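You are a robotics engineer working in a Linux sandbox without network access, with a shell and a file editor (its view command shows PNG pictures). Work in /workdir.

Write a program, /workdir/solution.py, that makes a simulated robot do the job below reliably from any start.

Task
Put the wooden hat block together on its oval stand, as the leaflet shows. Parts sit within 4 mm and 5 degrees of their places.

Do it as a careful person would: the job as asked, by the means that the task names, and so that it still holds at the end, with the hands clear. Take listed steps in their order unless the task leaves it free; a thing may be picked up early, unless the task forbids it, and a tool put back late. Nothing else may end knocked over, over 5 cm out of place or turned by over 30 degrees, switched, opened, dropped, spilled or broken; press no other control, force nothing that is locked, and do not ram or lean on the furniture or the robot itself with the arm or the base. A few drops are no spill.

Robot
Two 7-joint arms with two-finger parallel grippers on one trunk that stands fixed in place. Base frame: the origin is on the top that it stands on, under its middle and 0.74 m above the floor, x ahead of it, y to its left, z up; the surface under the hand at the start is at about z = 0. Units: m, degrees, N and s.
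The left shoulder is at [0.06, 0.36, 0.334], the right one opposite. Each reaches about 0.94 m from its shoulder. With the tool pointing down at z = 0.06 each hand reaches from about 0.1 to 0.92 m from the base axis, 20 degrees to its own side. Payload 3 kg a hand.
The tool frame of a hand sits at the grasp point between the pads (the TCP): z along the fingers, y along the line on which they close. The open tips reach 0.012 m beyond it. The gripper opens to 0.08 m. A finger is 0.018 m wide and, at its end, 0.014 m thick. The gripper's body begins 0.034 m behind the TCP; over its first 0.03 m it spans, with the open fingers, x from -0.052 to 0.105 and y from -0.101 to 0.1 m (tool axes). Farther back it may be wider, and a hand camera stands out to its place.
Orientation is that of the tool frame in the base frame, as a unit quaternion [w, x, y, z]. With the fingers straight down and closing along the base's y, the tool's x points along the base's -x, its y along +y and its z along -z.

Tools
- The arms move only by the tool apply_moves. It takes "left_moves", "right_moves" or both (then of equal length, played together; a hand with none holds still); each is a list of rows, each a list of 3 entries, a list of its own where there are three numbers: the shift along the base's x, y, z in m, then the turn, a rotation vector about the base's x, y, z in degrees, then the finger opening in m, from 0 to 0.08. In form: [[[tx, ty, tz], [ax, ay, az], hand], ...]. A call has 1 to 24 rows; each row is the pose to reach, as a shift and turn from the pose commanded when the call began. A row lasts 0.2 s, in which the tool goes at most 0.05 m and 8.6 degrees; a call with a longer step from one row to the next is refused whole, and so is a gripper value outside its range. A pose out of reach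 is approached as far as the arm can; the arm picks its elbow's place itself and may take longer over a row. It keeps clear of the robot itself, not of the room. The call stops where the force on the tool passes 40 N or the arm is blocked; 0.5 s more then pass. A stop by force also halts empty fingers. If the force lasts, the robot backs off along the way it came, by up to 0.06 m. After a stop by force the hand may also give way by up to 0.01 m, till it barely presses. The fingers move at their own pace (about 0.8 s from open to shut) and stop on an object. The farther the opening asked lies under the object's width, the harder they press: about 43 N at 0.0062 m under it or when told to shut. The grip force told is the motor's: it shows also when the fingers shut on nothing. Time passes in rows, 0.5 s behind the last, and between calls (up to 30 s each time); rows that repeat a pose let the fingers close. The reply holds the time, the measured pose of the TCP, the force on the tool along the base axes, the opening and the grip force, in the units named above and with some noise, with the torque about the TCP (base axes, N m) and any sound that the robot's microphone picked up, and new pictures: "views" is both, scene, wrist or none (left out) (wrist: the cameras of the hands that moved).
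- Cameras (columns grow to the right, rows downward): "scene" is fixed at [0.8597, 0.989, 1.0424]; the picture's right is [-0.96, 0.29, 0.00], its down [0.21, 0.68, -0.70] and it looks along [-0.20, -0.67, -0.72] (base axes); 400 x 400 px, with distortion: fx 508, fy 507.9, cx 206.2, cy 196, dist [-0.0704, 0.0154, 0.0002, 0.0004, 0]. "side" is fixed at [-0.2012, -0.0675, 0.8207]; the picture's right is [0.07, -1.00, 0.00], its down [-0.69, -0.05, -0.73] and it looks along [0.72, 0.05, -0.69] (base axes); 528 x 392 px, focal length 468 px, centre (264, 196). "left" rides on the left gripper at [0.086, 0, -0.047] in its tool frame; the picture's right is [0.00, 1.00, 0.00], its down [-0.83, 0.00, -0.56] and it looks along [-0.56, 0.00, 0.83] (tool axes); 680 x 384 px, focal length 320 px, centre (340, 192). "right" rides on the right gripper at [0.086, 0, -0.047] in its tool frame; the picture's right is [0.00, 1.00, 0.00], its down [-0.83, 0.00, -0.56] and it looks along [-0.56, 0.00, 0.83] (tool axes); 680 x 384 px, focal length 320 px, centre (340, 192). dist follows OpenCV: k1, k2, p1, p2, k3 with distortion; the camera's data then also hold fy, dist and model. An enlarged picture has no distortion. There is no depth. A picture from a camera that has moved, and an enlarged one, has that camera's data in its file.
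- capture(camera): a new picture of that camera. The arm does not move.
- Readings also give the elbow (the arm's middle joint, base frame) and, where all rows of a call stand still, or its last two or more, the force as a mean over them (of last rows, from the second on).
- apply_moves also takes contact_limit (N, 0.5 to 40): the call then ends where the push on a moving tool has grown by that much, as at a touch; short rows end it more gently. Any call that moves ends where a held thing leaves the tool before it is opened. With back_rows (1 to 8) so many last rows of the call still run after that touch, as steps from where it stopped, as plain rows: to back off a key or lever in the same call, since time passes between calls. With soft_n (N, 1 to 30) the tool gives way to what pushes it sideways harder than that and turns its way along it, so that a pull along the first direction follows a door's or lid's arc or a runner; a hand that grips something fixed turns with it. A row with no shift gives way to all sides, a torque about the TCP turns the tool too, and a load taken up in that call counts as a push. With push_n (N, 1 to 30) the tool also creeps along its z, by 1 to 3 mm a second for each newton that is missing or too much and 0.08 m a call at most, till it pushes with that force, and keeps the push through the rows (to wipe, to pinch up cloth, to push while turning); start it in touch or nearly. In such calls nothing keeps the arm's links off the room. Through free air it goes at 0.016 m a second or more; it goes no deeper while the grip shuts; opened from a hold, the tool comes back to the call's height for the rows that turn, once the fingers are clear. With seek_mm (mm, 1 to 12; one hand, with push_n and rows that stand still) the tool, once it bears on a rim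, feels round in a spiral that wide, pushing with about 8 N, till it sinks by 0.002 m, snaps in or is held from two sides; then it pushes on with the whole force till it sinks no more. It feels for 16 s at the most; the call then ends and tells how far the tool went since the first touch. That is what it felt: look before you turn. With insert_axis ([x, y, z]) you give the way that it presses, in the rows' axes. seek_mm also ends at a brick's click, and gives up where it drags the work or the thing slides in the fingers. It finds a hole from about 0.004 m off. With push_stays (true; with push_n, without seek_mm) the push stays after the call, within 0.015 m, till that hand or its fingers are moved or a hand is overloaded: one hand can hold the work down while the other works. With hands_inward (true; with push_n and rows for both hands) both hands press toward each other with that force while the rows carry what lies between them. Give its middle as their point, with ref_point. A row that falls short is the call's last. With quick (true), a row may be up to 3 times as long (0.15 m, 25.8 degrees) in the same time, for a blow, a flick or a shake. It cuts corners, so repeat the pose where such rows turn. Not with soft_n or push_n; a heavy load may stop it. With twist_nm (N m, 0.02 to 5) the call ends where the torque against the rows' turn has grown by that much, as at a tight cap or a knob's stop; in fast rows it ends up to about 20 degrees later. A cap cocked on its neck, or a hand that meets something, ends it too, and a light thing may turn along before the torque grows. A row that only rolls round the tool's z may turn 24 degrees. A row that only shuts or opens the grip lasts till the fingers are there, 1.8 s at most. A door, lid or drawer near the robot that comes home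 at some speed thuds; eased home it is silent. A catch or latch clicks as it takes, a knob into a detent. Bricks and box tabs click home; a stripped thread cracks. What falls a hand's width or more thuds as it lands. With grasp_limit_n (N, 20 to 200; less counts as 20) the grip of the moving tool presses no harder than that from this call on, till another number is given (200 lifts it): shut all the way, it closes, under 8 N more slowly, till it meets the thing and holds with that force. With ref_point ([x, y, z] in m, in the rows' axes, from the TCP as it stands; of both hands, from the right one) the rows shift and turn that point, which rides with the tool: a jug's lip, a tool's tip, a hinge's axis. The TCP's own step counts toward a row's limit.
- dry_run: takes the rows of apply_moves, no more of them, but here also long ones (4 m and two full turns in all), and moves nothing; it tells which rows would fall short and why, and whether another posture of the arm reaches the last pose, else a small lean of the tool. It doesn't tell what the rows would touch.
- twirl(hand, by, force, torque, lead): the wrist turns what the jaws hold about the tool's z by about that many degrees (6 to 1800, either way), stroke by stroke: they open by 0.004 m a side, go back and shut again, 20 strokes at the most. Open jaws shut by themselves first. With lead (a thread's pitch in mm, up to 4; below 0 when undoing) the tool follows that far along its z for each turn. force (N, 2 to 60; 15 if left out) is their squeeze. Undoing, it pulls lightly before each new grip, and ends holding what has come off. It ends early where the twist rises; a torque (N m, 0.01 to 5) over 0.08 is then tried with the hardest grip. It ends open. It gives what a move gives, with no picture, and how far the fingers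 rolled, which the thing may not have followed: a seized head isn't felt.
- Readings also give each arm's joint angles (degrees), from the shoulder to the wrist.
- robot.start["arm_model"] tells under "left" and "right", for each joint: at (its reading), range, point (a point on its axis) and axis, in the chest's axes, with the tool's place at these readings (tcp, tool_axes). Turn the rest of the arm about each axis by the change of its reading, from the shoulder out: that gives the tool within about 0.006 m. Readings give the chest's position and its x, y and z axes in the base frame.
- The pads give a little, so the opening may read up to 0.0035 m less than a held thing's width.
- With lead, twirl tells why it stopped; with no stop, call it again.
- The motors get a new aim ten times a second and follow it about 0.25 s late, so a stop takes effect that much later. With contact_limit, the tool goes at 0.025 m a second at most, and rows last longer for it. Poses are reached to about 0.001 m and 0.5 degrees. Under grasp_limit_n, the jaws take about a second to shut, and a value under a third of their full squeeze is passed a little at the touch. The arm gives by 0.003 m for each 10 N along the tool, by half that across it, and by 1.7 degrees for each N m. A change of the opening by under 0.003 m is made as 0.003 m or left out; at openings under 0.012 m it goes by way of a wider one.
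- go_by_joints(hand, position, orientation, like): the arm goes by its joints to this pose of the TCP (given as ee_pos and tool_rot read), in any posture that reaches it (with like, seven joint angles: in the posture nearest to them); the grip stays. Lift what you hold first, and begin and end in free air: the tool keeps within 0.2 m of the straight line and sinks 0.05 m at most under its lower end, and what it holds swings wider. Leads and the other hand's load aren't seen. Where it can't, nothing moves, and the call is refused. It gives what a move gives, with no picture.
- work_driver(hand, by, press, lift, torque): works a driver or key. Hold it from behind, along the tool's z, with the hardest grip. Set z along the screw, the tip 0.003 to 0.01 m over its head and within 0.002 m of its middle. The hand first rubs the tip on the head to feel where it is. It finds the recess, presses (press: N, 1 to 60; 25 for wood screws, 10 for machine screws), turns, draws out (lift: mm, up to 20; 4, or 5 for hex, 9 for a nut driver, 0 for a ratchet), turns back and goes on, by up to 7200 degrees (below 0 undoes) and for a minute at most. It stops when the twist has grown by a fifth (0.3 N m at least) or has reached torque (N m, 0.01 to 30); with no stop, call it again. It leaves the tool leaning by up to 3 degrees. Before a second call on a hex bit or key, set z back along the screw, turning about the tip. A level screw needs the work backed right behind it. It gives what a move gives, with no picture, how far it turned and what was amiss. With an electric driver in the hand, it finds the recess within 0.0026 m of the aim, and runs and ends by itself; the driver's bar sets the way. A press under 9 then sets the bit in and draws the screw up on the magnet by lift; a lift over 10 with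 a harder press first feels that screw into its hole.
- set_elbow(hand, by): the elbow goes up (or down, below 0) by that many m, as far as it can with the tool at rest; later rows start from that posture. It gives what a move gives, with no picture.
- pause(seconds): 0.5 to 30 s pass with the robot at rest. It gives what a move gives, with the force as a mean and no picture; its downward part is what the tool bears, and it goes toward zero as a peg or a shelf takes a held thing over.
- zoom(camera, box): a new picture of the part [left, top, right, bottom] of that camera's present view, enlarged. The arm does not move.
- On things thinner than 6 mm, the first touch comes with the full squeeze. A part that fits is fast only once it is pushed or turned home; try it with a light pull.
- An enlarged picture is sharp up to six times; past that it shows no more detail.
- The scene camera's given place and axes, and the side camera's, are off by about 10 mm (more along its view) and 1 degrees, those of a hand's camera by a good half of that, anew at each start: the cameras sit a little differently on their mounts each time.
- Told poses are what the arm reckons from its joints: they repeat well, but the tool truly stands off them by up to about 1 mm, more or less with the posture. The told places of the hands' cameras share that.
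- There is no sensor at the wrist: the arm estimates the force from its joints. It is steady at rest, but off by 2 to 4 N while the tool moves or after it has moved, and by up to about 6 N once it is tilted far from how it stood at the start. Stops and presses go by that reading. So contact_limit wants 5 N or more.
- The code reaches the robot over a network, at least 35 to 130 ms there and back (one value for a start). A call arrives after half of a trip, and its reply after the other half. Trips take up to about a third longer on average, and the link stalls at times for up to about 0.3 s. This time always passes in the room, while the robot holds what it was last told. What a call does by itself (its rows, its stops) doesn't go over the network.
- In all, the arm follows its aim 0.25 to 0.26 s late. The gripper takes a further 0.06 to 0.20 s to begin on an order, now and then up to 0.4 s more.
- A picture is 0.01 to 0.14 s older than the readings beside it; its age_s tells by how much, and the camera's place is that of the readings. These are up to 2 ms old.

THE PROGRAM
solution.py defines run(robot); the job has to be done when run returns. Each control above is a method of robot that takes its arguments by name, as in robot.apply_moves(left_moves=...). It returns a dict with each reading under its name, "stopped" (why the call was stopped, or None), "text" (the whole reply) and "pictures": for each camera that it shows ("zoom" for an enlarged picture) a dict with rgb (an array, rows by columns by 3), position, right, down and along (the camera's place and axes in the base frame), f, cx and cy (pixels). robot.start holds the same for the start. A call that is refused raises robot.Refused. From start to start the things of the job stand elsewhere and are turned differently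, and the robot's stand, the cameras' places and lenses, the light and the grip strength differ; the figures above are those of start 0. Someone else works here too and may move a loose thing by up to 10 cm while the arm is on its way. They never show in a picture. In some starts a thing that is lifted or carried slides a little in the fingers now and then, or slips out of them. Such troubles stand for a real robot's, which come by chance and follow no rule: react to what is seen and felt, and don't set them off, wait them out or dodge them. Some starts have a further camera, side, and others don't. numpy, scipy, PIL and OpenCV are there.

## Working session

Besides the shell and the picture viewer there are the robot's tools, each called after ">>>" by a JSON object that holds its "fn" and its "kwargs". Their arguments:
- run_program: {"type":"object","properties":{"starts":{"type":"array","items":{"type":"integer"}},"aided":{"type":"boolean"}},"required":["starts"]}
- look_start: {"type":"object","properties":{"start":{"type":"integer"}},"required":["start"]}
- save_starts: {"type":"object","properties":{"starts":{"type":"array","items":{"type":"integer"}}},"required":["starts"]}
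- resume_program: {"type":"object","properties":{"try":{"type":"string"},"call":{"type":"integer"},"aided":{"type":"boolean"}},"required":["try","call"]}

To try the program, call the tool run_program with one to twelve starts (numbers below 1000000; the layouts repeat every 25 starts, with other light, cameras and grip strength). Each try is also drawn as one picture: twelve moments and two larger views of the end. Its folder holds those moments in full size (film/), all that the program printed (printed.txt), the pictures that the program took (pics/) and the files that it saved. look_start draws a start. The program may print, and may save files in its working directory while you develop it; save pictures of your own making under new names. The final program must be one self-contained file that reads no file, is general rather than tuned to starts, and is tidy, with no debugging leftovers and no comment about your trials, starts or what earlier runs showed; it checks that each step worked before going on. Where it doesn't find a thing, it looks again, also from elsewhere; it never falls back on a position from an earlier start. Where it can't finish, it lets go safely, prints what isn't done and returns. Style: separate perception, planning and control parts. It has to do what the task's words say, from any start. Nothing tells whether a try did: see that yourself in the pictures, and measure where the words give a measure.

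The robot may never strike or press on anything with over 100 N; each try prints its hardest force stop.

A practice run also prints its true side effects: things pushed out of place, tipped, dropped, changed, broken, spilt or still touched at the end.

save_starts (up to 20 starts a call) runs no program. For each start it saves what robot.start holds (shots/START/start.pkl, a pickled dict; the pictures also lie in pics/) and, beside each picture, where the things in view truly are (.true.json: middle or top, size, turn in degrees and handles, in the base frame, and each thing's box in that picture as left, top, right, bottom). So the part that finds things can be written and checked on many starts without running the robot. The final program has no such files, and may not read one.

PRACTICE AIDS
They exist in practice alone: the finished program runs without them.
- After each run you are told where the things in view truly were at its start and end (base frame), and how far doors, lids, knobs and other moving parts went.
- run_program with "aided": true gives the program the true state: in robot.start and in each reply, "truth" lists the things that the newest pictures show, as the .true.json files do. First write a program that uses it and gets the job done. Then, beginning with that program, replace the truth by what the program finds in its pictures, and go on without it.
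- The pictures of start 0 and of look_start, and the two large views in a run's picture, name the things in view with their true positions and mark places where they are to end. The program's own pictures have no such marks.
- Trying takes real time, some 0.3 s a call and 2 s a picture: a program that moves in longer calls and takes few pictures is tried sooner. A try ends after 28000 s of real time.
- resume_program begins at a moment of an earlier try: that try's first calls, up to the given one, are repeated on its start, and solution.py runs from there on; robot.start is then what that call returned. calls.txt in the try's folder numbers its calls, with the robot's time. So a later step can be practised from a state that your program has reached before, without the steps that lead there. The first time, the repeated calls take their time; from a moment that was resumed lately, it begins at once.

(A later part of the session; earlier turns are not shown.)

```bash
cd /workdir && cat src/a_geometry.py src/b_models.py
```

```text
import itertools
from collections import Counter
from dataclasses import dataclass
from functools import cached_property

import cv2
import numpy as np
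from scipy.linalg import block_diag
from scipy.spatial import ConvexHull, cKDTree
from scipy.spatial.transform import Rotation

# ======================================================================================
# Geometry: poses are 4 x 4 matrices, lengths are in metres and angles in degrees
# ======================================================================================

X, Y, Z = np.eye(3)


def unit(v):
    v = np.asarray(v, float)
    return v / np.maximum(np.linalg.norm(v, axis=-1, keepdims=True), 1e-12)


def pose(position=(0, 0, 0), rotation=None):
    T = np.eye(4)
    T[:3, 3] = position
    if rotation is not None:
        T[:3, :3] = rotation
    return T


def turn(axis, degrees):
    return pose(rotation=cv2.Rodrigues(np.radians(degrees) * unit(axis))[0])


def inverse(T):
    return pose(-T[:3, :3].T @ T[:3, 3], T[:3, :3].T)


def apply(T, points):
    return np.asarray(points) @ T[:3, :3].T + T[:3, 3]


def shifted(T, shift):
    return pose(shift) @ T


def spun(T, centre, degrees, axis=Z):
    """T turned about an axis through the centre."""
    return pose(centre) @ turn(axis, degrees) @ pose(-centre) @ T


def nudged(T, twist):
    """T shifted by twist[:3] and turned about its own origin by twist[3:] (radians)."""
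    return pose(T[:3, 3] + twist[:3], cv2.Rodrigues(np.asarray(twist[3:], float))[0] @ T[:3, :3])


def twist_between(A, B):
    """The twist that nudges A into B."""
    return np.r_[B[:3, 3] - A[:3, 3], Rotation.from_matrix(B[:3, :3] @ A[:3, :3].T).as_rotvec()]


def gap_between(A, B):
    """Distance and angle from one pose to another."""
    twist = twist_between(A, B)
    return np.linalg.norm(twist[:3]), np.degrees(np.linalg.norm(twist[3:]))


def between(A, B, share):
    return nudged(A, share * twist_between(A, B))


def angle_between(a, b):
    return np.degrees(np.arccos(np.clip(unit(a) @ unit(b), -1, 1)))


def heading(v):
    return np.degrees(np.arctan2(v[1], v[0]))


def box_corners(low, high):
    return np.array(list(itertools.product(*zip(low, high))), float)


def passes_within(eye, points, centre, radius):
    """Which of the lines from the eye to the points come that near to the centre."""
    rays = points - eye
    reach = np.clip(rays @ (centre - eye) / (rays * rays).sum(1), 0, 1)
    return np.linalg.norm(eye + reach[:, None] * rays - centre, axis=1) < radius


class Solid:
    """A convex body, kept as its corners and its faces' planes."""

    def __init__(self, points):
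        self.hull = ConvexHull(points)
        self.corners = self.hull.points[self.hull.vertices]
        planes = self.hull.equations
        self.planes = planes[np.unique(planes.round(4), axis=0, return_index=True)[1]]
        self.centre = (self.corners.min(0) + self.corners.max(0)) / 2
        self.radius = np.linalg.norm(self.corners - self.centre, axis=1).max()

    def distance(self, points):
        """How far outside the points lie at least; below zero inside."""
        return (points @ self.planes[:, :3].T + self.planes[:, 3]).max(-1)

    def hides(self, eye, points, grow=0.0):
        """Which of the sight lines from the eye to the points pass through the body."""
        near = passes_within(eye, points, self.centre, self.radius + max(2 * grow, 0))
        hidden = np.zeros(len(points), bool)
        if near.any():
            height = self.planes[:, :3] @ eye + self.planes[:, 3] - grow
            rate = (points[near] - eye) @ self.planes[:, :3].T
            crossing = -height / np.where(np.abs(rate) < 1e-12, 1e-12, rate)
            enter = np.where(rate <= -1e-12, crossing, 0).max(1)
            leave = np.where(rate > -1e-12, crossing, 1).min(1)
            hidden[near] = np.maximum(enter, 0) < np.minimum(leave, 1)
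        return hidden

    def skin(self, spacing):
        """Points all over the surface, about that far apart."""
        points = []
        for a, b, c in self.hull.points[self.hull.simplices]:
            n = int(np.ceil(max(np.linalg.norm(b - a), np.linalg.norm(c - a), np.linalg.norm(c - b)) / spacing * 1.5))
            i, j = np.nonzero(np.add.outer(np.arange(n + 1), np.arange(n + 1)) <= n)
            points.append(a + np.outer(i / n, b - a) + np.outer(j / n, c - a))
        return thinned(np.vstack([self.corners] + points), spacing)


def thinned(points, spacing):
    return points[np.sort(np.unique(np.round(points / spacing), axis=0, return_index=True)[1])]



# ======================================================================================
# Models: the things of the job and the robot
# ======================================================================================

class Shape:
    """A rigid thing, as convex solids that block and hide, and as edges that can be seen.

    A loft is a stack of closed rings; a mark is a line on a face, with that face's normal.
    """

    def __init__(self, name, lofts, marks=(), rings_per_solid=None, marks_only=False):
        self.name = name
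        edges = [] if marks_only else [self._loft_edges(np.array(loft, float)) for loft in lofts]
        for line, normal in marks:
            edges.append((np.stack([line[:-1], line[1:]], 1), np.tile(normal, (len(line) - 1, 2, 1))))
        self.ends, self.normals = (np.concatenate(column) for column in zip(*edges))
        bend = (self.normals[:, 0] * self.normals[:, 1]).sum(1)
        self.sharp = bend < 0.6
        self.sharp[len(bend) - sum(len(line) - 1 for line, _ in marks):] = True
        self.solids = []
        for loft in lofts:
            step = rings_per_solid or len(loft)
            self.solids += [Solid(np.vstack(loft[i:i + step + 1])) for i in range(0, len(loft) - 1, step)]
        self.corners = np.vstack([solid.corners for solid in self.solids])
        self.core = np.array([solid.corners.mean(0) for solid in self.solids])
        self.low, self.high = self.corners.min(0), self.corners.max(0)
        self.middle = (self.low + self.high) / 2

    @staticmethod
    def _loft_edges(rings):
        beside = np.roll(rings, -1, 1)
        centres = rings.mean(1, keepdims=True)
        faces = unit(np.cross(beside[1:] - rings[:-1], rings[1:] - beside[:-1]))
        faces *= np.sign((faces * (rings[:-1] - centres[:-1])).sum())
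        caps = unit(np.cross(rings - centres, beside - centres).sum(1, keepdims=True))
        caps *= np.sign((caps[0] * (centres[1] - centres[0])).sum())
        layers = np.concatenate([np.broadcast_to(-caps[:1], rings[:1].shape), faces,
                                 np.broadcast_to(caps[-1:], rings[:1].shape)])
        ends = [np.stack([rings[:-1], rings[1:]], 2), np.stack([rings, beside], 2)]
        normals = [np.stack([faces, np.roll(faces, 1, 1)], 2), np.stack([layers[:-1], layers[1:]], 2)]
        return tuple(np.concatenate([a.reshape(-1, 2, 3) for a in pair]) for pair in (ends, normals))

    def distance(self, points):
        return np.min([solid.distance(points) for solid in self.solids], 0)

    def hides(self, eye, points, grow):
        hidden = np.zeros(len(points), bool)
        if passes_within(eye, points, self.middle, np.linalg.norm(self.high - self.middle)).any():
            for solid in self.solids:
                hidden |= solid.hides(eye, points, grow)
        return hidden

    @cached_property
    def skin(self):
        return thinned(np.vstack([solid.skin(0.01) for solid in self.solids]), 0.008)


def arc(a, b, z, angles):
    return np.c_[a * np.cos(angles), b * np.sin(angles), np.full(len(angles), z)]


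def oval(a, b, z, count):
    return arc(a, b, z, np.arange(count) * 2 * np.pi / count)


def oblong(a, b, z):
    return np.array([[a, b, z], [-a, b, z], [-a, -b, z], [a, -b, z]])


def closed(ring):
    return np.vstack([ring, ring[:1]])


BOARD_TOP = 0.011
STAND_TOP = 0.0158
PEG = np.array([0.0635, 0.0784, 0.0])
PEG_TOP = 0.0377
BRIM_TOP = 0.030
BRIM_INSIDE = (0.0906, 0.0757)
BRIM_OUTSIDE = (0.1326, 0.1176)
CROWN_TOP = 0.1037
SLOT = (0.036, 0.025)
KNOB_RADIUS = 0.011

# Where each part's origin, the middle of its foot, lies on the stand.
SEATS = {"brim half": np.array([0.066, 0, 0]), "long crown piece": np.array([0, 0.05, 0]),
         "short crown piece": np.array([0.063, 0, 0]), "key piece": np.zeros(3)}


def crown_levels():
    """Half axes and height of the crown's oval, from its foot up over its shoulder."""
    shoulder = np.linspace(0, np.pi / 2, 8)
    return [(0.0899, 0.0748, 0.0)] + [(0.05 + 0.0399 * c, 0.0361 + 0.0387 * c, CROWN_TOP - 0.0336 * (1 - s))
                                      for c, s in zip(np.cos(shoulder), np.sin(shoulder))]


def long_shape():
    rings = [arc(a, b, z, np.pi / 2 + np.arccos(SLOT[1] / b) * np.linspace(-1, 1, 21)) for a, b, z in crown_levels()]
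    return Shape("long crown piece", [np.array(rings) - SEATS["long crown piece"]])


def short_shape():
    rings = [np.vstack([[SLOT[0], -SLOT[1], z], arc(a, b, z, np.arcsin(SLOT[1] / b) * np.linspace(-1, 1, 9)),
                        [SLOT[0], SLOT[1], z]]) for a, b, z in crown_levels()]
    return Shape("short crown piece", [np.array(rings) - SEATS["short crown piece"]])


def key_shape():
    block = [oblong(SLOT[0] - 0.002, SLOT[1] - 0.002, 0), oblong(*SLOT, 0.005), oblong(*SLOT, CROWN_TOP)]
    knob = [oval(r, r, z, 20) for r, z in ((KNOB_RADIUS, 0.111), (KNOB_RADIUS, 0.122), (KNOB_RADIUS - 0.002, 0.124))]
    return Shape("key piece", [block, knob])


def brim_shape():
    (ia, ib), (oa, ob) = BRIM_INSIDE, BRIM_OUTSIDE
    section = [(ia, ib, 0), (oa, ob, 0.0007), (oa, ob, 0.0116), (ia + 0.002, ib + 0.002, BRIM_TOP), (ia, ib, 0.028)]
    rings = np.stack([arc(*corner, np.linspace(-np.pi / 2, np.pi / 2, 49)) for corner in section], 1)
    holes = []
    for side in (-1, 1):
        normal = unit(Z + 0.46 * unit([0.48, 0.88 * side, 0]))
        rim = closed(oval(0.0044, 0.0044, 0, 12))
        rim[:, 2] = 0.0232 - rim @ normal / normal[2]
        holes.append((rim + PEG * [1, side, 1] - SEATS["brim half"], normal))
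    return Shape("brim half", [rings - SEATS["brim half"]], holes, rings_per_solid=4)


def stand_shape():
    plate = [oval(0.1367, 0.1217, z, 72) for z in (0.0018, STAND_TOP)]
    peg = np.array([oval(r, r, z, 12) for r, z in ((0.004, STAND_TOP), (0.004, PEG_TOP - 0.004), (0.002, PEG_TOP))])
    return Shape("stand", [plate] + [peg + PEG * [i, j, 1] for i in (-1, 1) for j in (-1, 1)])


def board_shape():
    felt = closed(oblong(0.4044, 0.1494, BOARD_TOP))
    return Shape("board", [[oblong(0.41, 0.155, z) for z in (0, BOARD_TOP)]], [(felt, Z)], marks_only=True)


# The leaflet's leaning page, and the ovals printed on it: middle and half axes.
PAGE = pose((0.0955, 0, 0)) @ turn(Y, 63) @ turn(Z, 90)
PRINTED_OVALS = ((0.1257, 0.0673, 0.058, 0.0528), (-0.0255, 0.063, 0.0685, 0.042), (-0.1506, 0.193, 0.0455, 0.0252))


def printed_ovals(scale=1.0):
    return [apply(PAGE, scale * oval(a, b, 0, 24) + [u, v, 0]) for u, v, a, b in PRINTED_OVALS]


def leaflet_shape():
    ends = [[(0.0955, y, 0), (-0.0393, y, 0.2646), (-0.0965, y, 0)] for y in (-0.21, 0.21)]
    plan, hat, stand = printed_ovals()
    lines = [closed(plan), closed(printed_ovals(0.625)[0]), hat[12:], closed(stand)]
    return Shape("leaflet", [ends], [(line, PAGE[:3, 2]) for line in lines], marks_only=True)


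BOARD, STAND, LEAFLET = board_shape(), stand_shape(), leaflet_shape()
BRIM, LONG, SHORT, KEY = brim_shape(), long_shape(), short_shape(), key_shape()
LEAFLET_ORDER = (BRIM, BRIM, LONG, LONG, SHORT, SHORT, KEY)

HANDS = ("left", "right")
FULL_OPENING = 0.08
CAMERA_ON_TOOL = pose((0.086, 0, -0.047)) @ turn(Y, -34.25) @ turn(Z, 90)
MAST = Solid(box_corners((-0.1, -0.06, 0), (0.03, 0.06, 0.9)))


def other(hand):
    return HANDS[hand == "left"]


class Gripper:
    """The gripper's surface in the tool frame, as one cloud of points for each convex piece."""

    FINGER = Solid([(x * half, y, z) for x in (-1, 1) for half, thick, z in
                    ((0.009, 0.0145, 0.012), (0.0105, 0.027, -0.021), (0.0105, 0.027, -0.034))
                    for y in (0, thick)]).skin(0.004)
    BODY = [Solid(corners).skin(0.009) for corners in (
        np.vstack([oblong(0.02, 0.1, -0.034), oblong(0.032, 0.103, -0.06), oblong(0.032, 0.103, -0.1)]),
        box_corners((-0.052, -0.02, -0.075), (-0.03, 0.02, -0.04)),
        box_corners((0.07, -0.016, -0.078), (0.115, 0.016, -0.036)),
        box_corners((0.03, -0.01, -0.1), (0.09, 0.01, -0.06)))]

    @classmethod
    def fingers(cls, opening):
        return [(cls.FINGER + opening / 2 * Y) * [1, side, 1] for side in (-1, 1)]

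    @classmethod
    def points(cls, opening):
        return np.vstack(cls.fingers(opening) + cls.BODY)


class Chain:
    """The kinematics of one arm. Every method works on many postures at once."""

    EASY = np.array([0.0, -10.0, 0.0, 130.0, 0.0, 62.0, 0.0])
    RADII = np.array([0.09, 0.072, 0.08, 0.065, 0.058])
    BALL = 1.12 * unit([p for p in itertools.product((-1, 0, 1), repeat=3) if any(p)])

    def __init__(self, model, chest):
        self.zero = np.array(model["at"])
        self.low, self.high = np.array(model["range"]).T
        self.points = apply(chest, model["point"])
        self.axes = unit(model["axis"]) @ chest[:3, :3].T
        self.tool = chest @ pose(model["tcp"], Rotation.from_matrix(np.array(model["tool_axes"]).T).as_matrix())
        self.shoulder = self.points[0]

    def forward(self, q):
        """The joints' points and axes and the tool's pose."""
        angles = np.radians(np.atleast_2d(q) - self.zero)
        T = np.tile(np.eye(4), (len(angles), 1, 1))
        points, axes = np.empty((2, len(angles), 7, 3))
        for j, (point, axis) in enumerate(zip(self.points, self.axes)):
            points[:, j] = T[:, :3, :3] @ point + T[:, :3, 3]
            axes[:, j] = T[:, :3, :3] @ axis
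            K = np.cross(np.eye(3), axis)
            a = angles[:, j, None, None]
            step = np.zeros_like(T)
            step[:, :3, :3] = np.eye(3) + np.sin(a) * K + (1 - np.cos(a)) * (K @ K)
            step[:, :3, 3] = point - step[:, :3, :3] @ point
            step[:, 3, 3] = 1
            T = T @ step
        return points, axes, T @ self.tool

    def links(self, q):
        """Both ends of each link, and the tool's pose."""
        points, _, T = self.forward(q)
        shoulder, upper, elbow, wrist = points[:, 0], points[:, 2], points[:, 3], points[:, 4]
        tcp, axis = T[:, :3, 3], T[:, :3, 2]
        ends = [(shoulder * [1, 1, 0], shoulder), (shoulder, upper), (elbow + 0.13 * (upper - shoulder), wrist),
                (wrist, tcp - 0.207 * axis), (tcp - 0.22 * axis, tcp - 0.14 * axis)]
        return np.array(ends).transpose(2, 0, 1, 3), T

    def balls(self, q):
        """Centres and radii of balls that cover the moving links."""
        ends = self.links(q)[0][:, 1:]
        return np.linspace(ends[:, :, 0], ends[:, :, 1], 6, axis=2).reshape(len(ends), -1, 3), np.repeat(self.RADII[1:], 6)

    def clouds(self, q, opening):
        """The arm with its gripper in one posture, as a cloud of points for each convex piece."""
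        (ends,), (T,) = self.links(q)
        return ([(pair[:, None] + radius * self.BALL).reshape(-1, 3) for pair, radius in zip(ends, self.RADII)]
                + [apply(T, cloud) for cloud in Gripper.fingers(opening) + Gripper.BODY])

    def follow(self, q, goals, rounds=12, ease=0.0):
        """Postures near q that reach the goals, and whether they do."""
        goals = np.reshape(goals, (-1, 4, 4))
        q = np.array(np.broadcast_to(q, (len(goals), 7)), float)
        for left in range(rounds, -1, -1):
            points, axes, T = self.forward(q)
            spin = Rotation.from_matrix(goals[:, :3, :3] @ T[:, :3, :3].transpose(0, 2, 1)).as_rotvec()
            error = np.c_[goals[:, :3, 3] - T[:, :3, 3], 0.3 * spin]
            if not left:
                return q, np.linalg.norm(error, axis=1) < 0.002
            J = np.concatenate([np.cross(axes, T[:, None, :3, 3] - points), 0.3 * axes], 2)
            pull = np.radians(self.EASY - q) * [0, 0.5, 1, 0, 0.3, 0, 0] * ease * (left > 3)
            error = error - np.einsum("nji,nj->ni", J, pull)
            step = pull + (J @ np.linalg.solve(J.transpose(0, 2, 1) @ J + 2e-4 * np.eye(6), error[..., None]))[..., 0]
            step /= np.maximum(1, np.abs(step).max(1, keepdims=True) / 0.5)
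            q = np.clip(q + np.degrees(step), self.low + 2, self.high - 2)

    def postures(self, goals):
        """For each goal the easy, elbow-up posture, and whether it reaches."""
        goals = np.reshape(goals, (-1, 4, 4))
        q = np.tile(self.EASY, (len(goals), 1))
        reach = goals[:, :3, 3] - 0.2 * goals[:, :3, 2] - self.shoulder
        ahead = self.forward(self.EASY)[2][0, :3, 3] - self.shoulder
        q[:, 0] = np.degrees(np.arctan2(reach[:, 1], reach[:, 0]) - np.arctan2(ahead[1], ahead[0])) * self.axes[0, 2]
        _, axes, T = self.forward(q)
        quats = Rotation.from_matrix(goals[:, :3, :3] @ T[:, :3, :3].transpose(0, 2, 1)).as_quat()
        roll = np.degrees(2 * np.arctan2((quats[:, :3] * axes[:, 6]).sum(1), quats[:, 3]))
        middle = (self.low[6] + self.high[6]) / 2
        q[:, 6] = (roll - middle + 180) % 360 - 180 + middle
        return self.follow(q, goals, rounds=22, ease=0.4)

    def strain(self, q):
        """Zero for postures well inside the joints' ranges, one at a limit or with the arm stretched out."""
        room = np.minimum(q - self.low - [0, 0, 0, 25, 0, 0, 0], self.high - q)
        return np.clip(1 - room / [30, 20, 30, 20, 30, 25, 35], 0, None).max(-1)
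```

```bash
cd /workdir && cat src/c_perception.py src/d_grasps.py
```

```text
# ======================================================================================
# Perception: the models' edges are fitted to the pictures, along with the cameras' mounts
# ======================================================================================

def spread(shift, tilt, rise=None, spin=None):
    """The covariance of a pose that is unsure by so many metres and degrees."""
    return np.diag(np.r_[shift, shift, shift if rise is None else rise,
                         np.radians([tilt, tilt, tilt if spin is None else spin])] ** 2)


@dataclass(eq=False)
class Estimate:
    """A pose that pictures can correct: of a thing, or the error of a camera. None while it is unknown."""
    shape: Shape = None
    pose: np.ndarray = None
    flat: bool = False


class View:
    """A picture of a hand camera, with the robot's own image marked."""

    def __init__(self, picture, mount, robot_clouds):
        self.f, self.centre = picture["f"], np.array([picture["cx"], picture["cy"]]) - 0.5
        axes = Rotation.from_matrix(np.c_[picture["right"], picture["down"], picture["along"]])
        self.told = pose(picture["position"], axes.as_matrix())
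        self.mount, self.error = mount, Estimate(pose=np.eye(4))
        self.rgb = cv2.GaussianBlur(np.float32(picture["rgb"]) / 255, (0, 0), 0.7)
        self.levels = {0.5: cv2.cvtColor(self.rgb, cv2.COLOR_RGB2Lab) * np.float32([1, 1.3, 1.3])}
        self.size = np.array(self.rgb.shape[1::-1])
        self.clear = np.zeros(self.rgb.shape[:2], np.float32)
        self.clear[3:-3, 3:-3] = 1
        for cloud in robot_clouds:
            local = apply(inverse(self.pose), cloud)
            local = local[local[:, 2] > 0.04]
            if len(local) > 2:
                outline = cv2.convexHull(np.int32(self.pixels(local)))
                cv2.fillConvexPoly(self.clear, outline, 0)
                cv2.polylines(self.clear, [outline], True, 0, int(min(0.008 * self.f / local[:, 2].mean(), 200)) + 1)

    @property
    def pose(self):
        return self.told @ self.mount.pose @ self.error.pose

    def blurred(self, pace):
        """The picture in Lab colours, smooth enough to be sampled every so many pixels."""
        if pace not in self.levels:
            self.levels[pace] = cv2.GaussianBlur(self.levels[0.5], (0, 0), 1.4 * np.sqrt(pace ** 2 - 0.25))
        return self.levels[pace]

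    def pixels(self, local):
        return local[..., :2] / np.maximum(local[..., 2:], 1e-3) * self.f + self.centre

    def project(self, points):
        return self.pixels(apply(inverse(self.pose), points))

    @staticmethod
    def sample(image, pixels, how=cv2.INTER_LINEAR):
        grid = np.float32(pixels).reshape(len(pixels), -1, 2)
        return cv2.remap(image, grid, None, how).reshape(pixels.shape[:-1] + image.shape[2:])

    def shows(self, pixels):
        return self.sample(self.clear, pixels, cv2.INTER_NEAREST) > 0


@dataclass
class Sighting:
    """Points on a thing's edges, and where the nearest edges of one picture lie."""
    view: View
    thing: Estimate
    points: np.ndarray
    across: np.ndarray
    found: np.ndarray
    weights: np.ndarray
    reach: float
    slack: np.ndarray

    def misses(self):
        return ((self.view.project(apply(self.thing.pose, self.points)) - self.found) * self.across).sum(1)

    def rates(self):
        """How the misses change as the thing, the camera's mount or this one view is nudged."""
        camera, world = self.view.pose, apply(self.thing.pose, self.points)
        local = apply(inverse(camera), world)
        rate = np.c_[self.across, -(self.across * local[:, :2]).sum(1) / local[:, 2]] * self.view.f / local[:, 2:]
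        by_camera = -np.c_[rate, np.cross(local, rate)]
        rate = rate @ camera[:3, :3].T
        return {self.thing: np.c_[rate, np.cross(world - self.thing.pose[:3, 3], rate)],
                self.view.mount: by_camera, self.view.error: by_camera}

    def hits(self):
        return self.weights * np.exp(-0.5 * (self.misses() / self.slack) ** 2)


def edge_points(view, thing, others):
    """Points along the outline and the creases that the view should show, with the edges' directions."""
    shape, eye = thing.shape, view.pose[:3, 3]
    facing = (shape.normals * unit(apply(inverse(thing.pose), eye) - shape.ends.mean(1))[:, None]).sum(2)
    local = apply(inverse(view.pose) @ thing.pose, shape.ends)
    drawn = (facing.prod(1) < 0) | (shape.sharp & (facing.min(1) > 0.12))
    drawn &= local[..., 2].min(1) > 0.025
    ends, runs = shape.ends[drawn], np.diff(view.pixels(local[drawn]), axis=1)[:, 0]
    lengths = np.linalg.norm(runs, axis=1)
    stations = np.arange(2, lengths.sum(), 4 + view.f / 500)
    if not len(stations):
        return np.empty((0, 3)), np.empty((0, 2))
    edge = np.searchsorted(np.cumsum(lengths), stations)
    back = ((np.cumsum(lengths)[edge] - stations) / lengths[edge])[:, None]
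    points = ends[edge, 0] * back + ends[edge, 1] * (1 - back)
    world = apply(thing.pose, points)
    seen = np.flatnonzero(view.shows(view.project(world)))
    for blocker in {thing, *others}:
        into = inverse(blocker.pose)
        seen = seen[~blocker.shape.hides(apply(into, eye), apply(into, world[seen]), -0.0006)]
    return points[seen], unit(runs[edge[seen]])


def sight(view, thing, others, reach):
    """Looks for the thing's edges within about so many millimetres of where they should be."""
    points, along = edge_points(view, thing, others)
    if len(points) < 3:
        return None
    local = apply(inverse(view.pose) @ thing.pose, points)
    pixels, across, per_mm = view.pixels(local), along[:, ::-1] * [1, -1], 0.001 * view.f / local[:, 2]
    reach = np.clip(reach * np.median(per_mm), 2.5, 45)
    pace = 2 ** (max(round(2 * np.log2(reach / 7)), -2) / 2)
    offsets = np.arange(-reach - 3 * pace, reach + 3.1 * pace, pace)
    line = pixels[:, None] + offsets[:, None] * across[:, None]
    image = view.blurred(pace)
    profile = sum(view.sample(image, line + k * along[:, None], cv2.INTER_CUBIC) for k in (-2, -1, 0, 1, 2)) / 5
    slope = np.linalg.norm(profile[:, 2:] - profile[:, :-2], axis=2) * view.shows(line[:, 1:-1])
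    before, at, after, offsets = slope[:, :-2], slope[:, 1:-1], slope[:, 2:], offsets[2:-2]
    merit = np.minimum(at, 24 * pace) * (at >= before) * (at > after) * (before * after > 0)
    merit = merit * np.exp(-0.5 * (offsets / (0.7 * reach)) ** 2)
    best = np.arange(len(points)), merit.argmax(1)
    vertex = 0.5 * (before[best] - after[best]) / np.minimum(before[best] - 2 * at[best] + after[best], -1e-6)
    found = pixels + (offsets[best[1]] + pace * np.clip(vertex, -0.5, 0.5))[:, None] * across
    weights = np.clip((at[best] - 1.2) / 4, 0, 1) * (merit[best] > 0)
    return Sighting(view, thing, points, across, found, weights, reach, np.hypot(1, 0.55 * per_mm))


def sight_all(views, things, others, reach):
    return [s for view in views for thing in things if (s := sight(view, thing, others, reach))]


def adjust(estimates, information, views, things, others, reaches):
    """Moves the estimates till the things' edges lie on those of the pictures; returns what is then known."""
    priors = [estimate.pose for estimate in estimates]
    slots = {estimate: 6 * i + np.arange(6) for i, estimate in enumerate(estimates)}
    for reach in reaches:
        sightings = sight_all(views, things, others, reach)
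        for _ in range(2):
            known = information.copy()
            pull = information @ np.concatenate([twist_between(p, e.pose) for p, e in zip(priors, estimates)])
            for s in sightings:
                misses, rates = s.misses(), {e: rate for e, rate in s.rates().items() if e in slots}
                where, J = np.concatenate([slots[e] for e in rates]), np.hstack(list(rates.values()))
                blur = np.maximum(s.reach / 2.5, 0.9 * s.slack)
                weights = s.weights / (1 + (misses / blur) ** 2) ** 2 / np.maximum(blur, 1.2 * s.slack) ** 2
                known[np.ix_(where, where)] += J.T @ (J * weights[:, None])
                pull[where] += J.T @ (weights * misses)
            for estimate, twist in zip(estimates, np.linalg.solve(known, -pull).reshape(-1, 6)):
                estimate.pose = nudged(estimate.pose, twist)
    return known


def support(views, thing, others):
    """How many points of the thing's edges the views should show, and the share that they do.

    Where it touches other parts, their edges would show as well, so its remaining edges have to bear it out.
    """
    sightings = sight_all(views, [thing], others, 2)
    if not sightings:
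        return 0, 0.0
    hits = np.concatenate([s.hits() for s in sightings])
    points = apply(thing.pose, np.vstack([s.points for s in sightings]))
    own = np.ones(len(hits), bool)
    for part in others:
        if part is not thing and part.shape in LEAFLET_ORDER:
            own &= part.shape.distance(apply(inverse(part.pose), points)) > 0.004
    return len(hits), min(hits.mean(), (hits[own].sum() + 3) / (own.sum() + 3) + 0.1)


# ======================================================================================
# Planning: how the parts can be held, and where they are to go
# ======================================================================================

@dataclass(eq=False)
class Grasp:
    """The tool's pose in a part's frame, the part's width there, and how much less good than the best it is."""
    pose: np.ndarray
    width: float
    cost: float

    @property
    def entering(self):
        return min(self.width + 0.014, FULL_OPENING)

    @property
    def leaving(self):
        return min(self.width + 0.009, FULL_OPENING)

    @cached_property
    def points(self):
        return Gripper.points(self.entering)

    def entry(self, T):
        """The tool's poses from reaching a part that lies at T to shutting on it; none if it can't be taken so."""
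        tool = T @ self.pose
        return [tool] if tool[2, 2] < -0.5 else []


class Scoop(Grasp):
    """A grasp on one end of a long piece that lies on its curved side.

    The open jaws straddle that end at a slant, and the lower finger rolls it up till they can shut on it.
    """

    entering = FULL_OPENING

    def entry(self, T):
        if T[2, 1] > -0.97:
            return []
        held = T @ self.pose
        ahead = unit(held[:3, 2] * [1, 1, 0])
        along = unit(ahead - Z)
        across = np.cross(Z, ahead) * np.sign(np.cross(Z, ahead) @ held[:3, 0])
        height = max(apply(T, LONG.corners)[:, 2].min(), 0) + 0.051
        tool = pose([*held[:2, 3], height] - 0.02 * ahead, np.c_[across, np.cross(along, across), along])
        while LONG.distance(apply(inverse(T) @ tool, self.points)).min() > 0.0025:
            tool = shifted(tool, 0.001 * ahead)
        return [tool, shifted(tool, 0.03 * unit(ahead + Z))]


def grasps_on(shape, point, closing, width, leans, give, cost=0.0):
    """Grasps from above that lean about the closing axis, each as deep as it can go; up to give over the point."""
    upright = pose(point, np.c_[np.cross(closing, -Z), closing, -Z])
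    fingers, body = np.vstack(Gripper.fingers(FULL_OPENING)), np.vstack(Gripper.BODY)
    for lean, flip in itertools.product(leans, (0, 180)):
        for rise in np.arange(0, give + 1e-4, 0.001):
            T = shifted(upright @ turn(Y, lean) @ turn(Z, flip), rise * Z)
            if shape.distance(apply(T, body)).min() > 0.0045 and apply(T, fingers)[:, 2].min() > point[2] - 0.0121:
                yield Grasp(T, width, cost + abs(lean) / 30)
                break


def brim_grasps():
    a, b = np.mean([BRIM_INSIDE, BRIM_OUTSIDE], 0)
    for angle in np.radians(np.arange(-60, 61, 10)):
        across = unit([np.cos(angle) / a, np.sin(angle) / b, 0])
        point = arc(a, b, 0.0145, [angle])[0] - SEATS[BRIM.name]
        yield from grasps_on(BRIM, point, across, 0.042, (0, -15, 15), 0.003, cost=angle ** 2)


def long_grasps():
    yield from grasps_on(LONG, (0, 0, 0.074), Y, 0.05, (0, -9, 9, -18, 18), 0.008)
    for side in (-1, 1):
        along = unit([-side, 0.19, 0])
        yield Scoop(pose((0.062 * side, -0.009, 0.058), np.c_[Z, np.cross(along, Z), along]), 0.037, 0.0)


def short_grasps():
    yield from grasps_on(SHORT, (0, 0, 0.074), X, 0.054, (0, -9, 9), 0.007)
    yield from grasps_on(SHORT, (0, 0, 0.074), Y, 0.05, (0, -15, 15), 0.012, cost=0.5)
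    for side in (-1, 1):
        yield from grasps_on(SHORT, (0, -0.011 * side, 0.07), X, 0.054, (30 * side, 45 * side, 55 * side), 0.012)
        yield from grasps_on(SHORT, (0.006 * side, 0, 0.07), Y, 0.05, (30 * side, 45 * side, 55 * side), 0.015)


def key_grasps():
    for yaw in range(0, 180, 30):
        yield from grasps_on(KEY, (0, 0, 0.1185), turn(Z, yaw)[:3, 0], 2 * KNOB_RADIUS, (0, -15, 15), 0.003)
    for side in (-1, 1):
        yield from grasps_on(KEY, (0, -0.012 * side, 0.075), X, 0.072, (35 * side, 45 * side, 55 * side), 0.02)
        yield from grasps_on(KEY, (0.018 * side, 0, 0.075), Y, 0.05, (35 * side, 45 * side, 55 * side), 0.02)


GRASPS = {BRIM: list(brim_grasps()), LONG: list(long_grasps()), SHORT: list(short_grasps()), KEY: list(key_grasps())}


@dataclass
class Hold:
    """A part in a hand, with the tool's pose in the part's frame as last seen."""
    hand: str
    part: Estimate
    grasp: np.ndarray
    planned: Grasp


@dataclass(eq=False)
class Goal:
    """A place for a part: a seat in the stand's frame, or else a spot on the board in the base frame."""
    shape: Shape
    pose: np.ndarray
    on_stand: bool = True


class Assembly:
    """The hat block's progress, and the way into each seat."""

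    # The steps of a part into its seat, in its own frame. Crown pieces go down with room and are then pushed outward.
    WAYS = {BRIM: [(0.003, 0, 0.039), (0.003, 0, 0.0255), (0.0003, 0, 0.0245), (0, 0, 0.002), (0, 0, 0)],
            LONG: [(0, -0.009, 0.04), (0, -0.009, 0.0025), (0, 0.001, 0.002), (0, 0.001, 0)],
            SHORT: [(-0.008, 0, 0.111), (-0.008, 0, 0.0025), (0.001, 0, 0.002), (0.001, 0, 0)],
            KEY: [(0, 0, 0.111), (0, 0, 0.002), (0, 0, 0)]}
    WAY_DOWN = [(0, 0, 0.015), (0, 0, 0)]
    LEAST_DIP = 20
    GUIDES = {BRIM: (), LONG: (BRIM,), SHORT: (LONG,), KEY: (LONG, SHORT)}

    def __init__(self, scene):
        self.scene = scene
        self.seats = {shape: [Goal(shape, turn(Z, yaw) @ pose(SEATS[shape.name] + STAND_TOP * Z)) for yaw in (0, 180)]
                      for shape in self.WAYS}

    def misfit(self, part, seat):
        middle = pose(part.shape.middle)
        return gap_between(part.pose @ middle, self.scene.stand.pose @ seat.pose @ middle)

    def seat_of(self, part):
        if part.pose is not None and self.scene.stand.pose is not None:
            for seat in self.seats[part.shape]:
                distance, angle = self.misfit(part, seat)
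                if distance < 0.0035 and angle < 4:
                    return seat
        return None

    def loose(self):
        return [part for part in self.scene.parts if not self.seat_of(part)]

    def due(self):
        """The parts that the leaflet's present step still lacks."""
        loose = self.loose()
        return [part for part in loose if part.shape is loose[0].shape]

    def free_seats(self, shape):
        taken = [self.seat_of(part) for part in self.scene.parts]
        return [seat for seat in self.seats[shape] if seat not in taken]

    def vacancies(self):
        """The seats in which a missing part could be."""
        if self.scene.stand.pose is None:
            return []
        return [Estimate(shape, self.scene.stand.pose @ seat.pose) for shape in self.seats for seat in self.free_seats(shape)
                if any(part.shape is shape and part.pose is None for part in self.scene.parts)]

    def frame(self, shape):
        """The stand's pose, as it is shown by the seated parts that this shape has to fit between."""
        stand = self.scene.stand.pose
        twists = [twist_between(stand, part.pose @ inverse(seat.pose)) for part in self.scene.parts
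                  if part.shape in self.GUIDES[shape] and (seat := self.seat_of(part))]
        return nudged(stand, np.mean(twists or [np.zeros(6)], 0) * [1, 1, 0, 0, 0, 1])

    def way(self, goal):
        """The part's poses from just over the goal down into it."""
        if goal.on_stand:
            return np.array([self.frame(goal.shape) @ goal.pose @ pose(step) for step in self.WAYS[goal.shape]])
        return np.array([shifted(goal.pose, step) for step in self.WAY_DOWN])

    def tool_way(self, goal, grasp):
        """The tool's poses along that way.

        The tool can't lie level so low, so a part held by its end lands nose first and swings level between the pads.
        """
        way = self.way(goal) @ grasp
        end = way[-1]
        dip = self.LEAST_DIP + np.degrees(np.arcsin(end[2, 2]))
        if dip < 0:
            return way
        foot = apply(goal.pose, goal.shape.corners[goal.shape.corners[:, 2] < 0.001])
        nose, axis = foot[(foot @ end[:3, 2]).argmax()], np.cross(Z, end[:3, 2])
        landing = spun(end, nose, dip, axis)
        return np.array([shifted(landing, self.WAY_DOWN[0]), landing, spun(end, end[:3, 3], dip, axis)])
```

```bash
cd /workdir && cat src/c_search.py
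```

```text
# ======================================================================================
# Perception: searching the table for the things, and keeping track of them
# ======================================================================================

def tints(view):
    """How yellow and how red each pixel is, whatever its brightness."""
    red, green, blue = np.log(view.rgb + 0.02).transpose(2, 0, 1)
    return np.dstack([(red + green) / 2 - blue, red - green])


def table_tint(views):
    """The commonest tint among the brighter pixels."""
    bright = np.vstack([tints(v)[(v.clear > 0) & (v.rgb[..., 1] > np.median(v.rgb[..., 1])) & (v.rgb[..., 0] < 0.97)]
                        for v in views])
    counts, edges = np.histogram(bright[:, 0], 60, (-0.15, 0.45))
    peak = edges[np.convolve(counts, np.ones(3), "same").argmax()] + 0.005
    return np.median(bright[np.abs(bright[:, 0] - peak) < 0.02], 0)


def colour_masks(view, table):
    yellow, red = (tints(view) - table).transpose(2, 0, 1)
    wood = ((yellow > 0.09) | (red > 0.12)) & (yellow < 0.72)
    dark = wood & (red > 0.7 * yellow)
    felt = (yellow < -0.07) & (yellow > -0.25)
    board = cv2.morphologyEx(np.uint8(wood | felt), cv2.MORPH_CLOSE, np.ones((5, 5))) > 0
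    return {"pale": wood & ~dark, "dark": dark, "wood": wood, "board": board, "table": ~wood & (yellow > -0.06),
            "unsure": wood | (view.rgb[..., 0] > 0.97)}


class Volume:
    """The space over the table, in cells, and the colours that the pictures show along the lines through them."""

    CELL = 0.006
    LOW = np.array([-0.1, -0.9, 0.002])
    COUNTS = (185, 300, 34)

    def __init__(self, views):
        self.views = views
        tables = {mount: table_tint([v for v in views if v.mount is mount]) for mount in {v.mount for v in views}}
        self.masks = [colour_masks(view, tables[view.mount]) for view in views]

    def seen_through(self, view, image):
        """For each cell, the value of the image's pixel that looks through it."""
        camera = inverse(view.pose)
        lens = np.c_[np.eye(3)[:, :2] * view.f, [*view.centre, 1]]
        layers = []
        for level in range(self.COUNTS[2]):
            origin = apply(camera, self.LOW + level * self.CELL * Z)
            warp = lens @ np.c_[self.CELL * camera[:3, [1, 0]], origin]
            layers.append(cv2.warpPerspective(image, warp, self.COUNTS[1::-1], flags=cv2.INTER_NEAREST | cv2.WARP_INVERSE_MAP))
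        return np.array(layers)

    def evidence(self, colour, known=()):
        """From -1 to 1: how well the pictures agree that a cell has the colour and isn't a known thing."""
        votes, seen = np.zeros((2, self.COUNTS[2], *self.COUNTS[:2]), np.int16)
        for view, masks in zip(self.views, self.masks):
            vote = np.int16(np.where(masks[colour], 1, np.where(masks["unsure"], 0, -4)) * view.clear)
            for thing in known:
                for solid in thing.shape.solids:
                    outline = cv2.convexHull(np.int32(view.project(apply(thing.pose, solid.corners)).round()))
                    cv2.fillConvexPoly(vote, outline, 0)
            vote = self.seen_through(view, vote)
            votes += vote
            seen += vote != 0
        return np.clip(votes / np.float32(seen + 1), -1, 1).transpose(1, 2, 0).copy()

    @cached_property
    def table_top(self):
        """Which columns of cells stand on the table."""
        bare = cv2.morphologyEx(np.uint8(self.evidence("table")[..., 0] > 0.3), cv2.MORPH_OPEN, np.ones((5, 5)))
        patches = [c for c in cv2.findContours(bare, cv2.RETR_EXTERNAL, cv2.CHAIN_APPROX_SIMPLE)[0]
                   if cv2.contourArea(c) * self.CELL ** 2 > 0.01]
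        if not patches:
            return np.ones(bare.shape, bool)
        return cv2.fillConvexPoly(0 * bare, cv2.convexHull(np.vstack(patches)), 1) > 0

    def index(self, points):
        return np.round(points / self.CELL).astype(int) @ [self.COUNTS[1] * self.COUNTS[2], self.COUNTS[2], 1]


class Pattern:
    """Points that have a thing's colour and points round it that haven't, and the ways it can rest.

    Colour alone can't tell a pose from its twins, which are turned about the vertical by so many degrees.
    """

    def __init__(self, shape, colour, downs=(-Z,), twins=(0,), yaws=range(0, 360, 10), points=None):
        self.shape, self.colour, self.twins, self.yaws = shape, colour, twins, yaws
        self.inside, self.outside = (p[::len(p) // 120 + 1] for p in points or self._filling(shape))
        self.anchor = self.inside[np.linalg.norm(self.inside - self.inside.mean(0), axis=1).argmin()]
        rests = [turn(np.cross(down, -Z) if abs(down[2]) < 1 else X, angle_between(down, -Z)) for down in downs]
        self.rests = [shifted(rest, -apply(rest, shape.corners)[:, 2].min() * Z) for rest in rests]

    @staticmethod
    def _filling(shape):
        points = np.random.default_rng(0).uniform(shape.low - 0.02, shape.high + 0.02, (6000, 3))
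        depth = shape.distance(points)
        return points[depth < -0.003], points[(depth > 0.006) & (depth < 0.016) & (points[:, 2] > 0)]

    def _matches(self, volume, evidence, rest):
        """Scores and poses of the best few places for the thing in one way of resting."""
        level = int(round((apply(rest, self.anchor)[2] - volume.LOW[2]) / volume.CELL))
        spots = np.argwhere((evidence[..., level] > 0.25) & volume.table_top)
        spots = spots[::len(spots) // 2500 + 1]
        spots = np.c_[spots, np.full(len(spots), level)] * volume.CELL
        poses = [turn(Z, yaw) @ rest for yaw in self.yaws]

        def mean(T, points):
            offsets = volume.index((points - self.anchor) @ T[:3, :3].T)
            return evidence.take(volume.index(spots)[:, None] + offsets, mode="clip").mean(1)

        scores = np.array([mean(T, self.inside) - 0.6 * mean(T, self.outside) for T in poses])
        for _ in range(4 if len(spots) else 0):
            yaw, spot = np.unravel_index(scores.argmax(), scores.shape)
            shift = (spots[spot] + volume.LOW - apply(poses[yaw], self.anchor)) * [1, 1, 0]
            yield scores[yaw, spot], shifted(poses[yaw], shift)
            scores[:, np.linalg.norm(spots - spots[spot], axis=1) < 0.04] = -2

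    def proposals(self, volume, evidence, floors, thorough):
        """Poses worth fitting: the best few, or the best of each way of resting at each likely place."""
        matches = [(score, i, T) for i, rest in enumerate(self.rests) for floor in floors
                   for score, T in self._matches(volume, evidence, shifted(rest, floor * Z)) if score > 0.2]
        places, chosen = [], {}
        for _, rest, T in sorted(matches, key=lambda match: -match[0]):
            middle = apply(T, self.inside.mean(0))
            near = [i for i, place in enumerate(places) if np.linalg.norm((middle - place)[:2]) < 0.04]
            places += [] if near else [middle]
            chosen.setdefault((near[0] if near else len(places) - 1, rest), (T, middle))
        kept = [match for (place, _), match in chosen.items() if place < 5] if thorough else list(chosen.values())[:5]
        twins = range(0, 360, 45) if thorough and len(self.twins) > 2 else self.twins
        return [spun(T, middle, yaw) for T, middle in kept for yaw in twins]


def frame_points(a, b):
    """Points along an oblong at about the height of the board."""
    corners = closed(oblong(a, b, 0.009))
    return np.linspace(corners[:-1], corners[1:], 16).reshape(-1, 3)


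PATTERNS = {pattern.shape: pattern for pattern in (
    Pattern(BOARD, "board", yaws=range(0, 180, 2), points=(frame_points(0.392, 0.137), frame_points(0.428, 0.173))),
    Pattern(LEAFLET, "wood", yaws=range(0, 360, 3),
            points=(np.vstack(printed_ovals(0.3) + printed_ovals(0.7)), np.vstack(printed_ovals(1.25)))),
    Pattern(STAND, "pale", yaws=range(0, 180, 10)),
    Pattern(BRIM, "dark", (-Z, Z)),
    Pattern(LONG, "pale", (-Z, Y, -Y), twins=(0, 180)),
    Pattern(SHORT, "pale", (-Z, Y, -Y, X, -X), twins=(0, 90, 180, 270)),
    Pattern(KEY, "pale", (-Z, X, Y), twins=(0, 90, 180, 270)))}


@dataclass
class Effort:
    """One round of the search: the heights that things may rest on, and how widely their edges are sought."""
    floors: list
    thorough: bool
    reaches: tuple


class Scene:
    """Where the things are believed to be, how the cameras sit on the hands, and how sure all that is."""

    ANYHOW = spread(0.01, 8)
    FLAT = spread(0.01, 0.03, rise=0.0003, spin=8)
    RELEASED = spread(0.003, 3)
    SLIDING = spread(0.0003, 0, rise=0, spin=0.15)
    ROCKING = spread(0.0004, 0.3)
    VIEW_ERROR = spread(0.0004, 0.06)
    FLOORS = np.array([0.0, BOARD_TOP, BOARD_TOP + STAND_TOP])
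    COARSE = (24, 24, 17, 12, 8, 5, 3)
    FINE = (8, 5, 3, 2)
    EFFORTS = (Effort([0.005], False, COARSE), Effort([0.005], True, COARSE),
               Effort([0.005], True, (48, 48, 34) + COARSE), Effort([0.026, 0.045], True, (34,) + COARSE))

    def __init__(self):
        self.mounts = {hand: Estimate(pose=np.eye(4)) for hand in HANDS}
        self.board, self.leaflet, self.stand = Estimate(BOARD), Estimate(LEAFLET), Estimate(STAND)
        self.parts = [Estimate(shape) for shape in LEAFLET_ORDER]
        self.things = [self.board, self.leaflet, self.stand] + self.parts
        self.slots = {e: 6 * i + np.arange(6) for i, e in enumerate(list(self.mounts.values()) + self.things)}
        self.doubt = block_diag(*[spread(0.006, 0.7)] * len(self.slots))
        self.last_seen = {}

    def found(self):
        return [thing for thing in self.things if thing.pose is not None]

    def missing(self):
        return [thing for thing in self.things if thing.pose is None]

    def assume(self, thing, T, doubt, flat=False):
        """Forgets what was known of a thing's pose, and takes it to be T."""
        thing.pose, thing.flat = T, flat
        self.doubt[self.slots[thing]] = self.doubt[:, self.slots[thing]] = 0
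        self.loosen(thing, doubt)

    def adopt(self, thing, guess):
        self.assume(thing, guess.pose, self.FLAT if guess.flat else self.ANYHOW, guess.flat)

    def loosen(self, thing, doubt):
        self.doubt[np.ix_(self.slots[thing], self.slots[thing])] += doubt

    def lose(self, thing):
        thing.pose, self.last_seen[thing] = None, thing.pose

    @staticmethod
    def in_hand(T, grasp, freedom=1):
        """The doubt about a held part's pose: it can slide and swing between the pads, and do little else."""
        axes = (T @ grasp)[:3, :3]
        rates = block_diag(axes, axes)
        rates[:3, 3:] = np.cross(axes.T, -T[:3, :3] @ grasp[:3, 3]).T
        loose = freedom * np.r_[0.0025, 0.0005, 0.0025, np.radians([0.8, 3, 0.8])]
        return rates @ np.diag(loose ** 2) @ rates.T

    def correct(self, views, reaches, learn=True):
        """Fits the mounts and all found things to the views."""
        things = self.found()
        estimates = list(self.mounts.values()) + things
        where = np.concatenate([self.slots[e] for e in estimates])
        information = np.linalg.inv(block_diag(self.doubt[np.ix_(where, where)], *[self.VIEW_ERROR] * len(views)))
        known = adjust(estimates + [view.error for view in views], information, views, things, things, reaches)
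        if learn:
            self.doubt[np.ix_(where, where)] = np.linalg.inv(known)[:len(where), :len(where)]

    # Keeping track

    def track(self, views, hold=None):
        """Follows the things in new views. One that isn't where it was is fitted anew, or else goes missing."""
        for thing in self.found():
            self.loosen(thing, self.SLIDING if thing.flat else self.ROCKING)
        self.correct(views, (5, 3, 1.5), learn=False)
        for thing in self.found():
            count, share = support(views, thing, self.found())
            if hold and hold.part is thing:
                if share < 0.85:
                    self._refit_held(views, hold, share)
            elif count > (100 if thing is self.stand else 40) and (share < 0.7 or not thing.flat):
                self._refit(views, thing, share)
        self.correct(views, (2, 1.2))

    def _refit(self, views, thing, share):
        last, thing.pose = thing.pose, None
        guesses = [guess for reaches in (self.COARSE, self.FINE) for guess in self._guesses(views, thing.shape, last, reaches)]
        best = max(guesses, key=lambda guess: self._merit(views, guess))
        merit, settles = self._merit(views, best), best.flat and not thing.flat and gap_between(last, best.pose)[0] < 0.004
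        thing.pose = last
        if merit > max(0.62, share + (-0.05 if settles else 0.12)):
            self.adopt(thing, best)
        elif share < (0.25 if thing is self.stand else 0.36):
            self.lose(thing)

    def _refit_held(self, views, hold, share):
        part, last, tool = hold.part, hold.part.pose, hold.part.pose @ hold.grasp
        starts = [last] + [shifted(spun(tool @ inverse(hold.planned.pose), tool[:3, 3], swing, tool[:3, 1]), -sunk * Z)
                           for swing in (0, -12, 12, -25, 25) for sunk in (0.002, 0.012)]
        part.pose = None
        guesses = [self._fitted(views, Estimate(part.shape, T), self.in_hand(T, hold.grasp, freedom), reaches)
                   for T in starts for freedom, reaches in ((5, self.COARSE), (2, self.FINE))]
        best = max(guesses, key=lambda guess: self._merit(views, guess))
        better = self._merit(views, best) > max(0.55, share + 0.04)
        part.pose = last
        if better:
            self.assume(part, best.pose, self.in_hand(best.pose, hold.grasp))

    # Searching

    def search(self, views, hints=()):
        """Finds the missing things: the board first, since it shows how the cameras sit. Hints are tried first."""
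        hints = [Estimate(thing.shape, T) for thing, T in self.last_seen.items() if thing.pose is None] + list(hints)
        self._accept_best(views, [g for hint in hints for g in self._guesses(views, hint.shape, hint.pose, self.FINE)], 0.68)
        if self.board.pose is None:
            guesses = self._candidates(Volume(views), [BOARD], self.EFFORTS[0])
            if not guesses:
                return
            self.adopt(self.board, max(guesses, key=lambda guess: self._merit(views, guess)))
            self.correct(views, self.COARSE, learn=False)
        volume = Volume(views) if self.missing() else None
        for effort in self.EFFORTS:
            for shapes in ((STAND, BRIM), (LEAFLET,), (LONG,), (KEY, SHORT)):
                shapes = [shape for shape in shapes if any(thing.shape is shape for thing in self.missing())]
                self._accept_best(views, self._candidates(volume, shapes, effort), 0.6 if LEAFLET in shapes else 0.68)
        self.correct(views, (5, 2))

    def _candidates(self, volume, shapes, effort):
        known = [thing for thing in self.found() if thing is not self.board]
        guesses = []
        for shape in shapes:
            pattern, floors = PATTERNS[shape], [0.0] if shape in (BOARD, LEAFLET) else effort.floors
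            for T in pattern.proposals(volume, volume.evidence(pattern.colour, known), floors, effort.thorough):
                guesses += self._guesses(volume.views, shape, T, effort.reaches)
        return guesses

    def _fitted(self, views, guess, doubt, reaches):
        adjust([guess], np.linalg.inv(doubt), views, [guess], self.found(), reaches)
        return guess

    def _guesses(self, views, shape, T, reaches):
        """A thing of that shape, drawn from T to the pictures' edges; if about upright, also flat on each floor near it."""
        def flat_on(floor, start):
            return Estimate(shape, pose([*start[:2, 3], floor]) @ turn(Z, heading(start[:3, 0])), flat=True)

        if shape in (BOARD, LEAFLET):
            return [self._fitted(views, flat_on(0.0, T), self.FLAT, reaches)]
        free = self._fitted(views, Estimate(shape, T), self.ANYHOW, reaches)
        tilt, offsets = angle_between(free.pose[:3, 2], Z), np.abs(free.pose[2, 3] - self.FLOORS)
        flats = [self._fitted(views, flat_on(floor, free.pose), self.FLAT, self.FINE)
                 for floor in self.FLOORS[offsets < 0.007] if tilt < 8]
        return flats if tilt < 2 and offsets.min() < 0.0028 else [free] + flats

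    def _merit(self, views, guess):
        """The share of a guess's edges that the pictures show; nothing where it runs into another thing."""
        points = apply(guess.pose, np.vstack([guess.shape.skin, guess.shape.core]))
        depths = [thing.shape.distance(apply(inverse(thing.pose), points)).min() for thing in self.found()]
        if min(depths + [points[:, 2].min()]) < -0.005:
            return 0.0
        count, share = support(views, guess, self.found())
        return (share + 0.04 * guess.flat) * count / (count + 10)

    def _accept_best(self, views, guesses, needed):
        """Accepts guesses one by one, the best first, each judged among the things accepted before."""
        while True:
            wanted = {thing.shape: thing for thing in self.missing()}
            merits = {guess: self._merit(views, guess) for guess in guesses if guess.shape in wanted}
            if max(merits.values(), default=0) < needed:
                return
            best = max(merits, key=merits.get)
            guesses = [guess for guess, merit in merits.items() if merit > 0.4 and guess is not best]
            self.adopt(wanted[best.shape], best)
            self.correct(views, (12, 8, 5), learn=False)
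```

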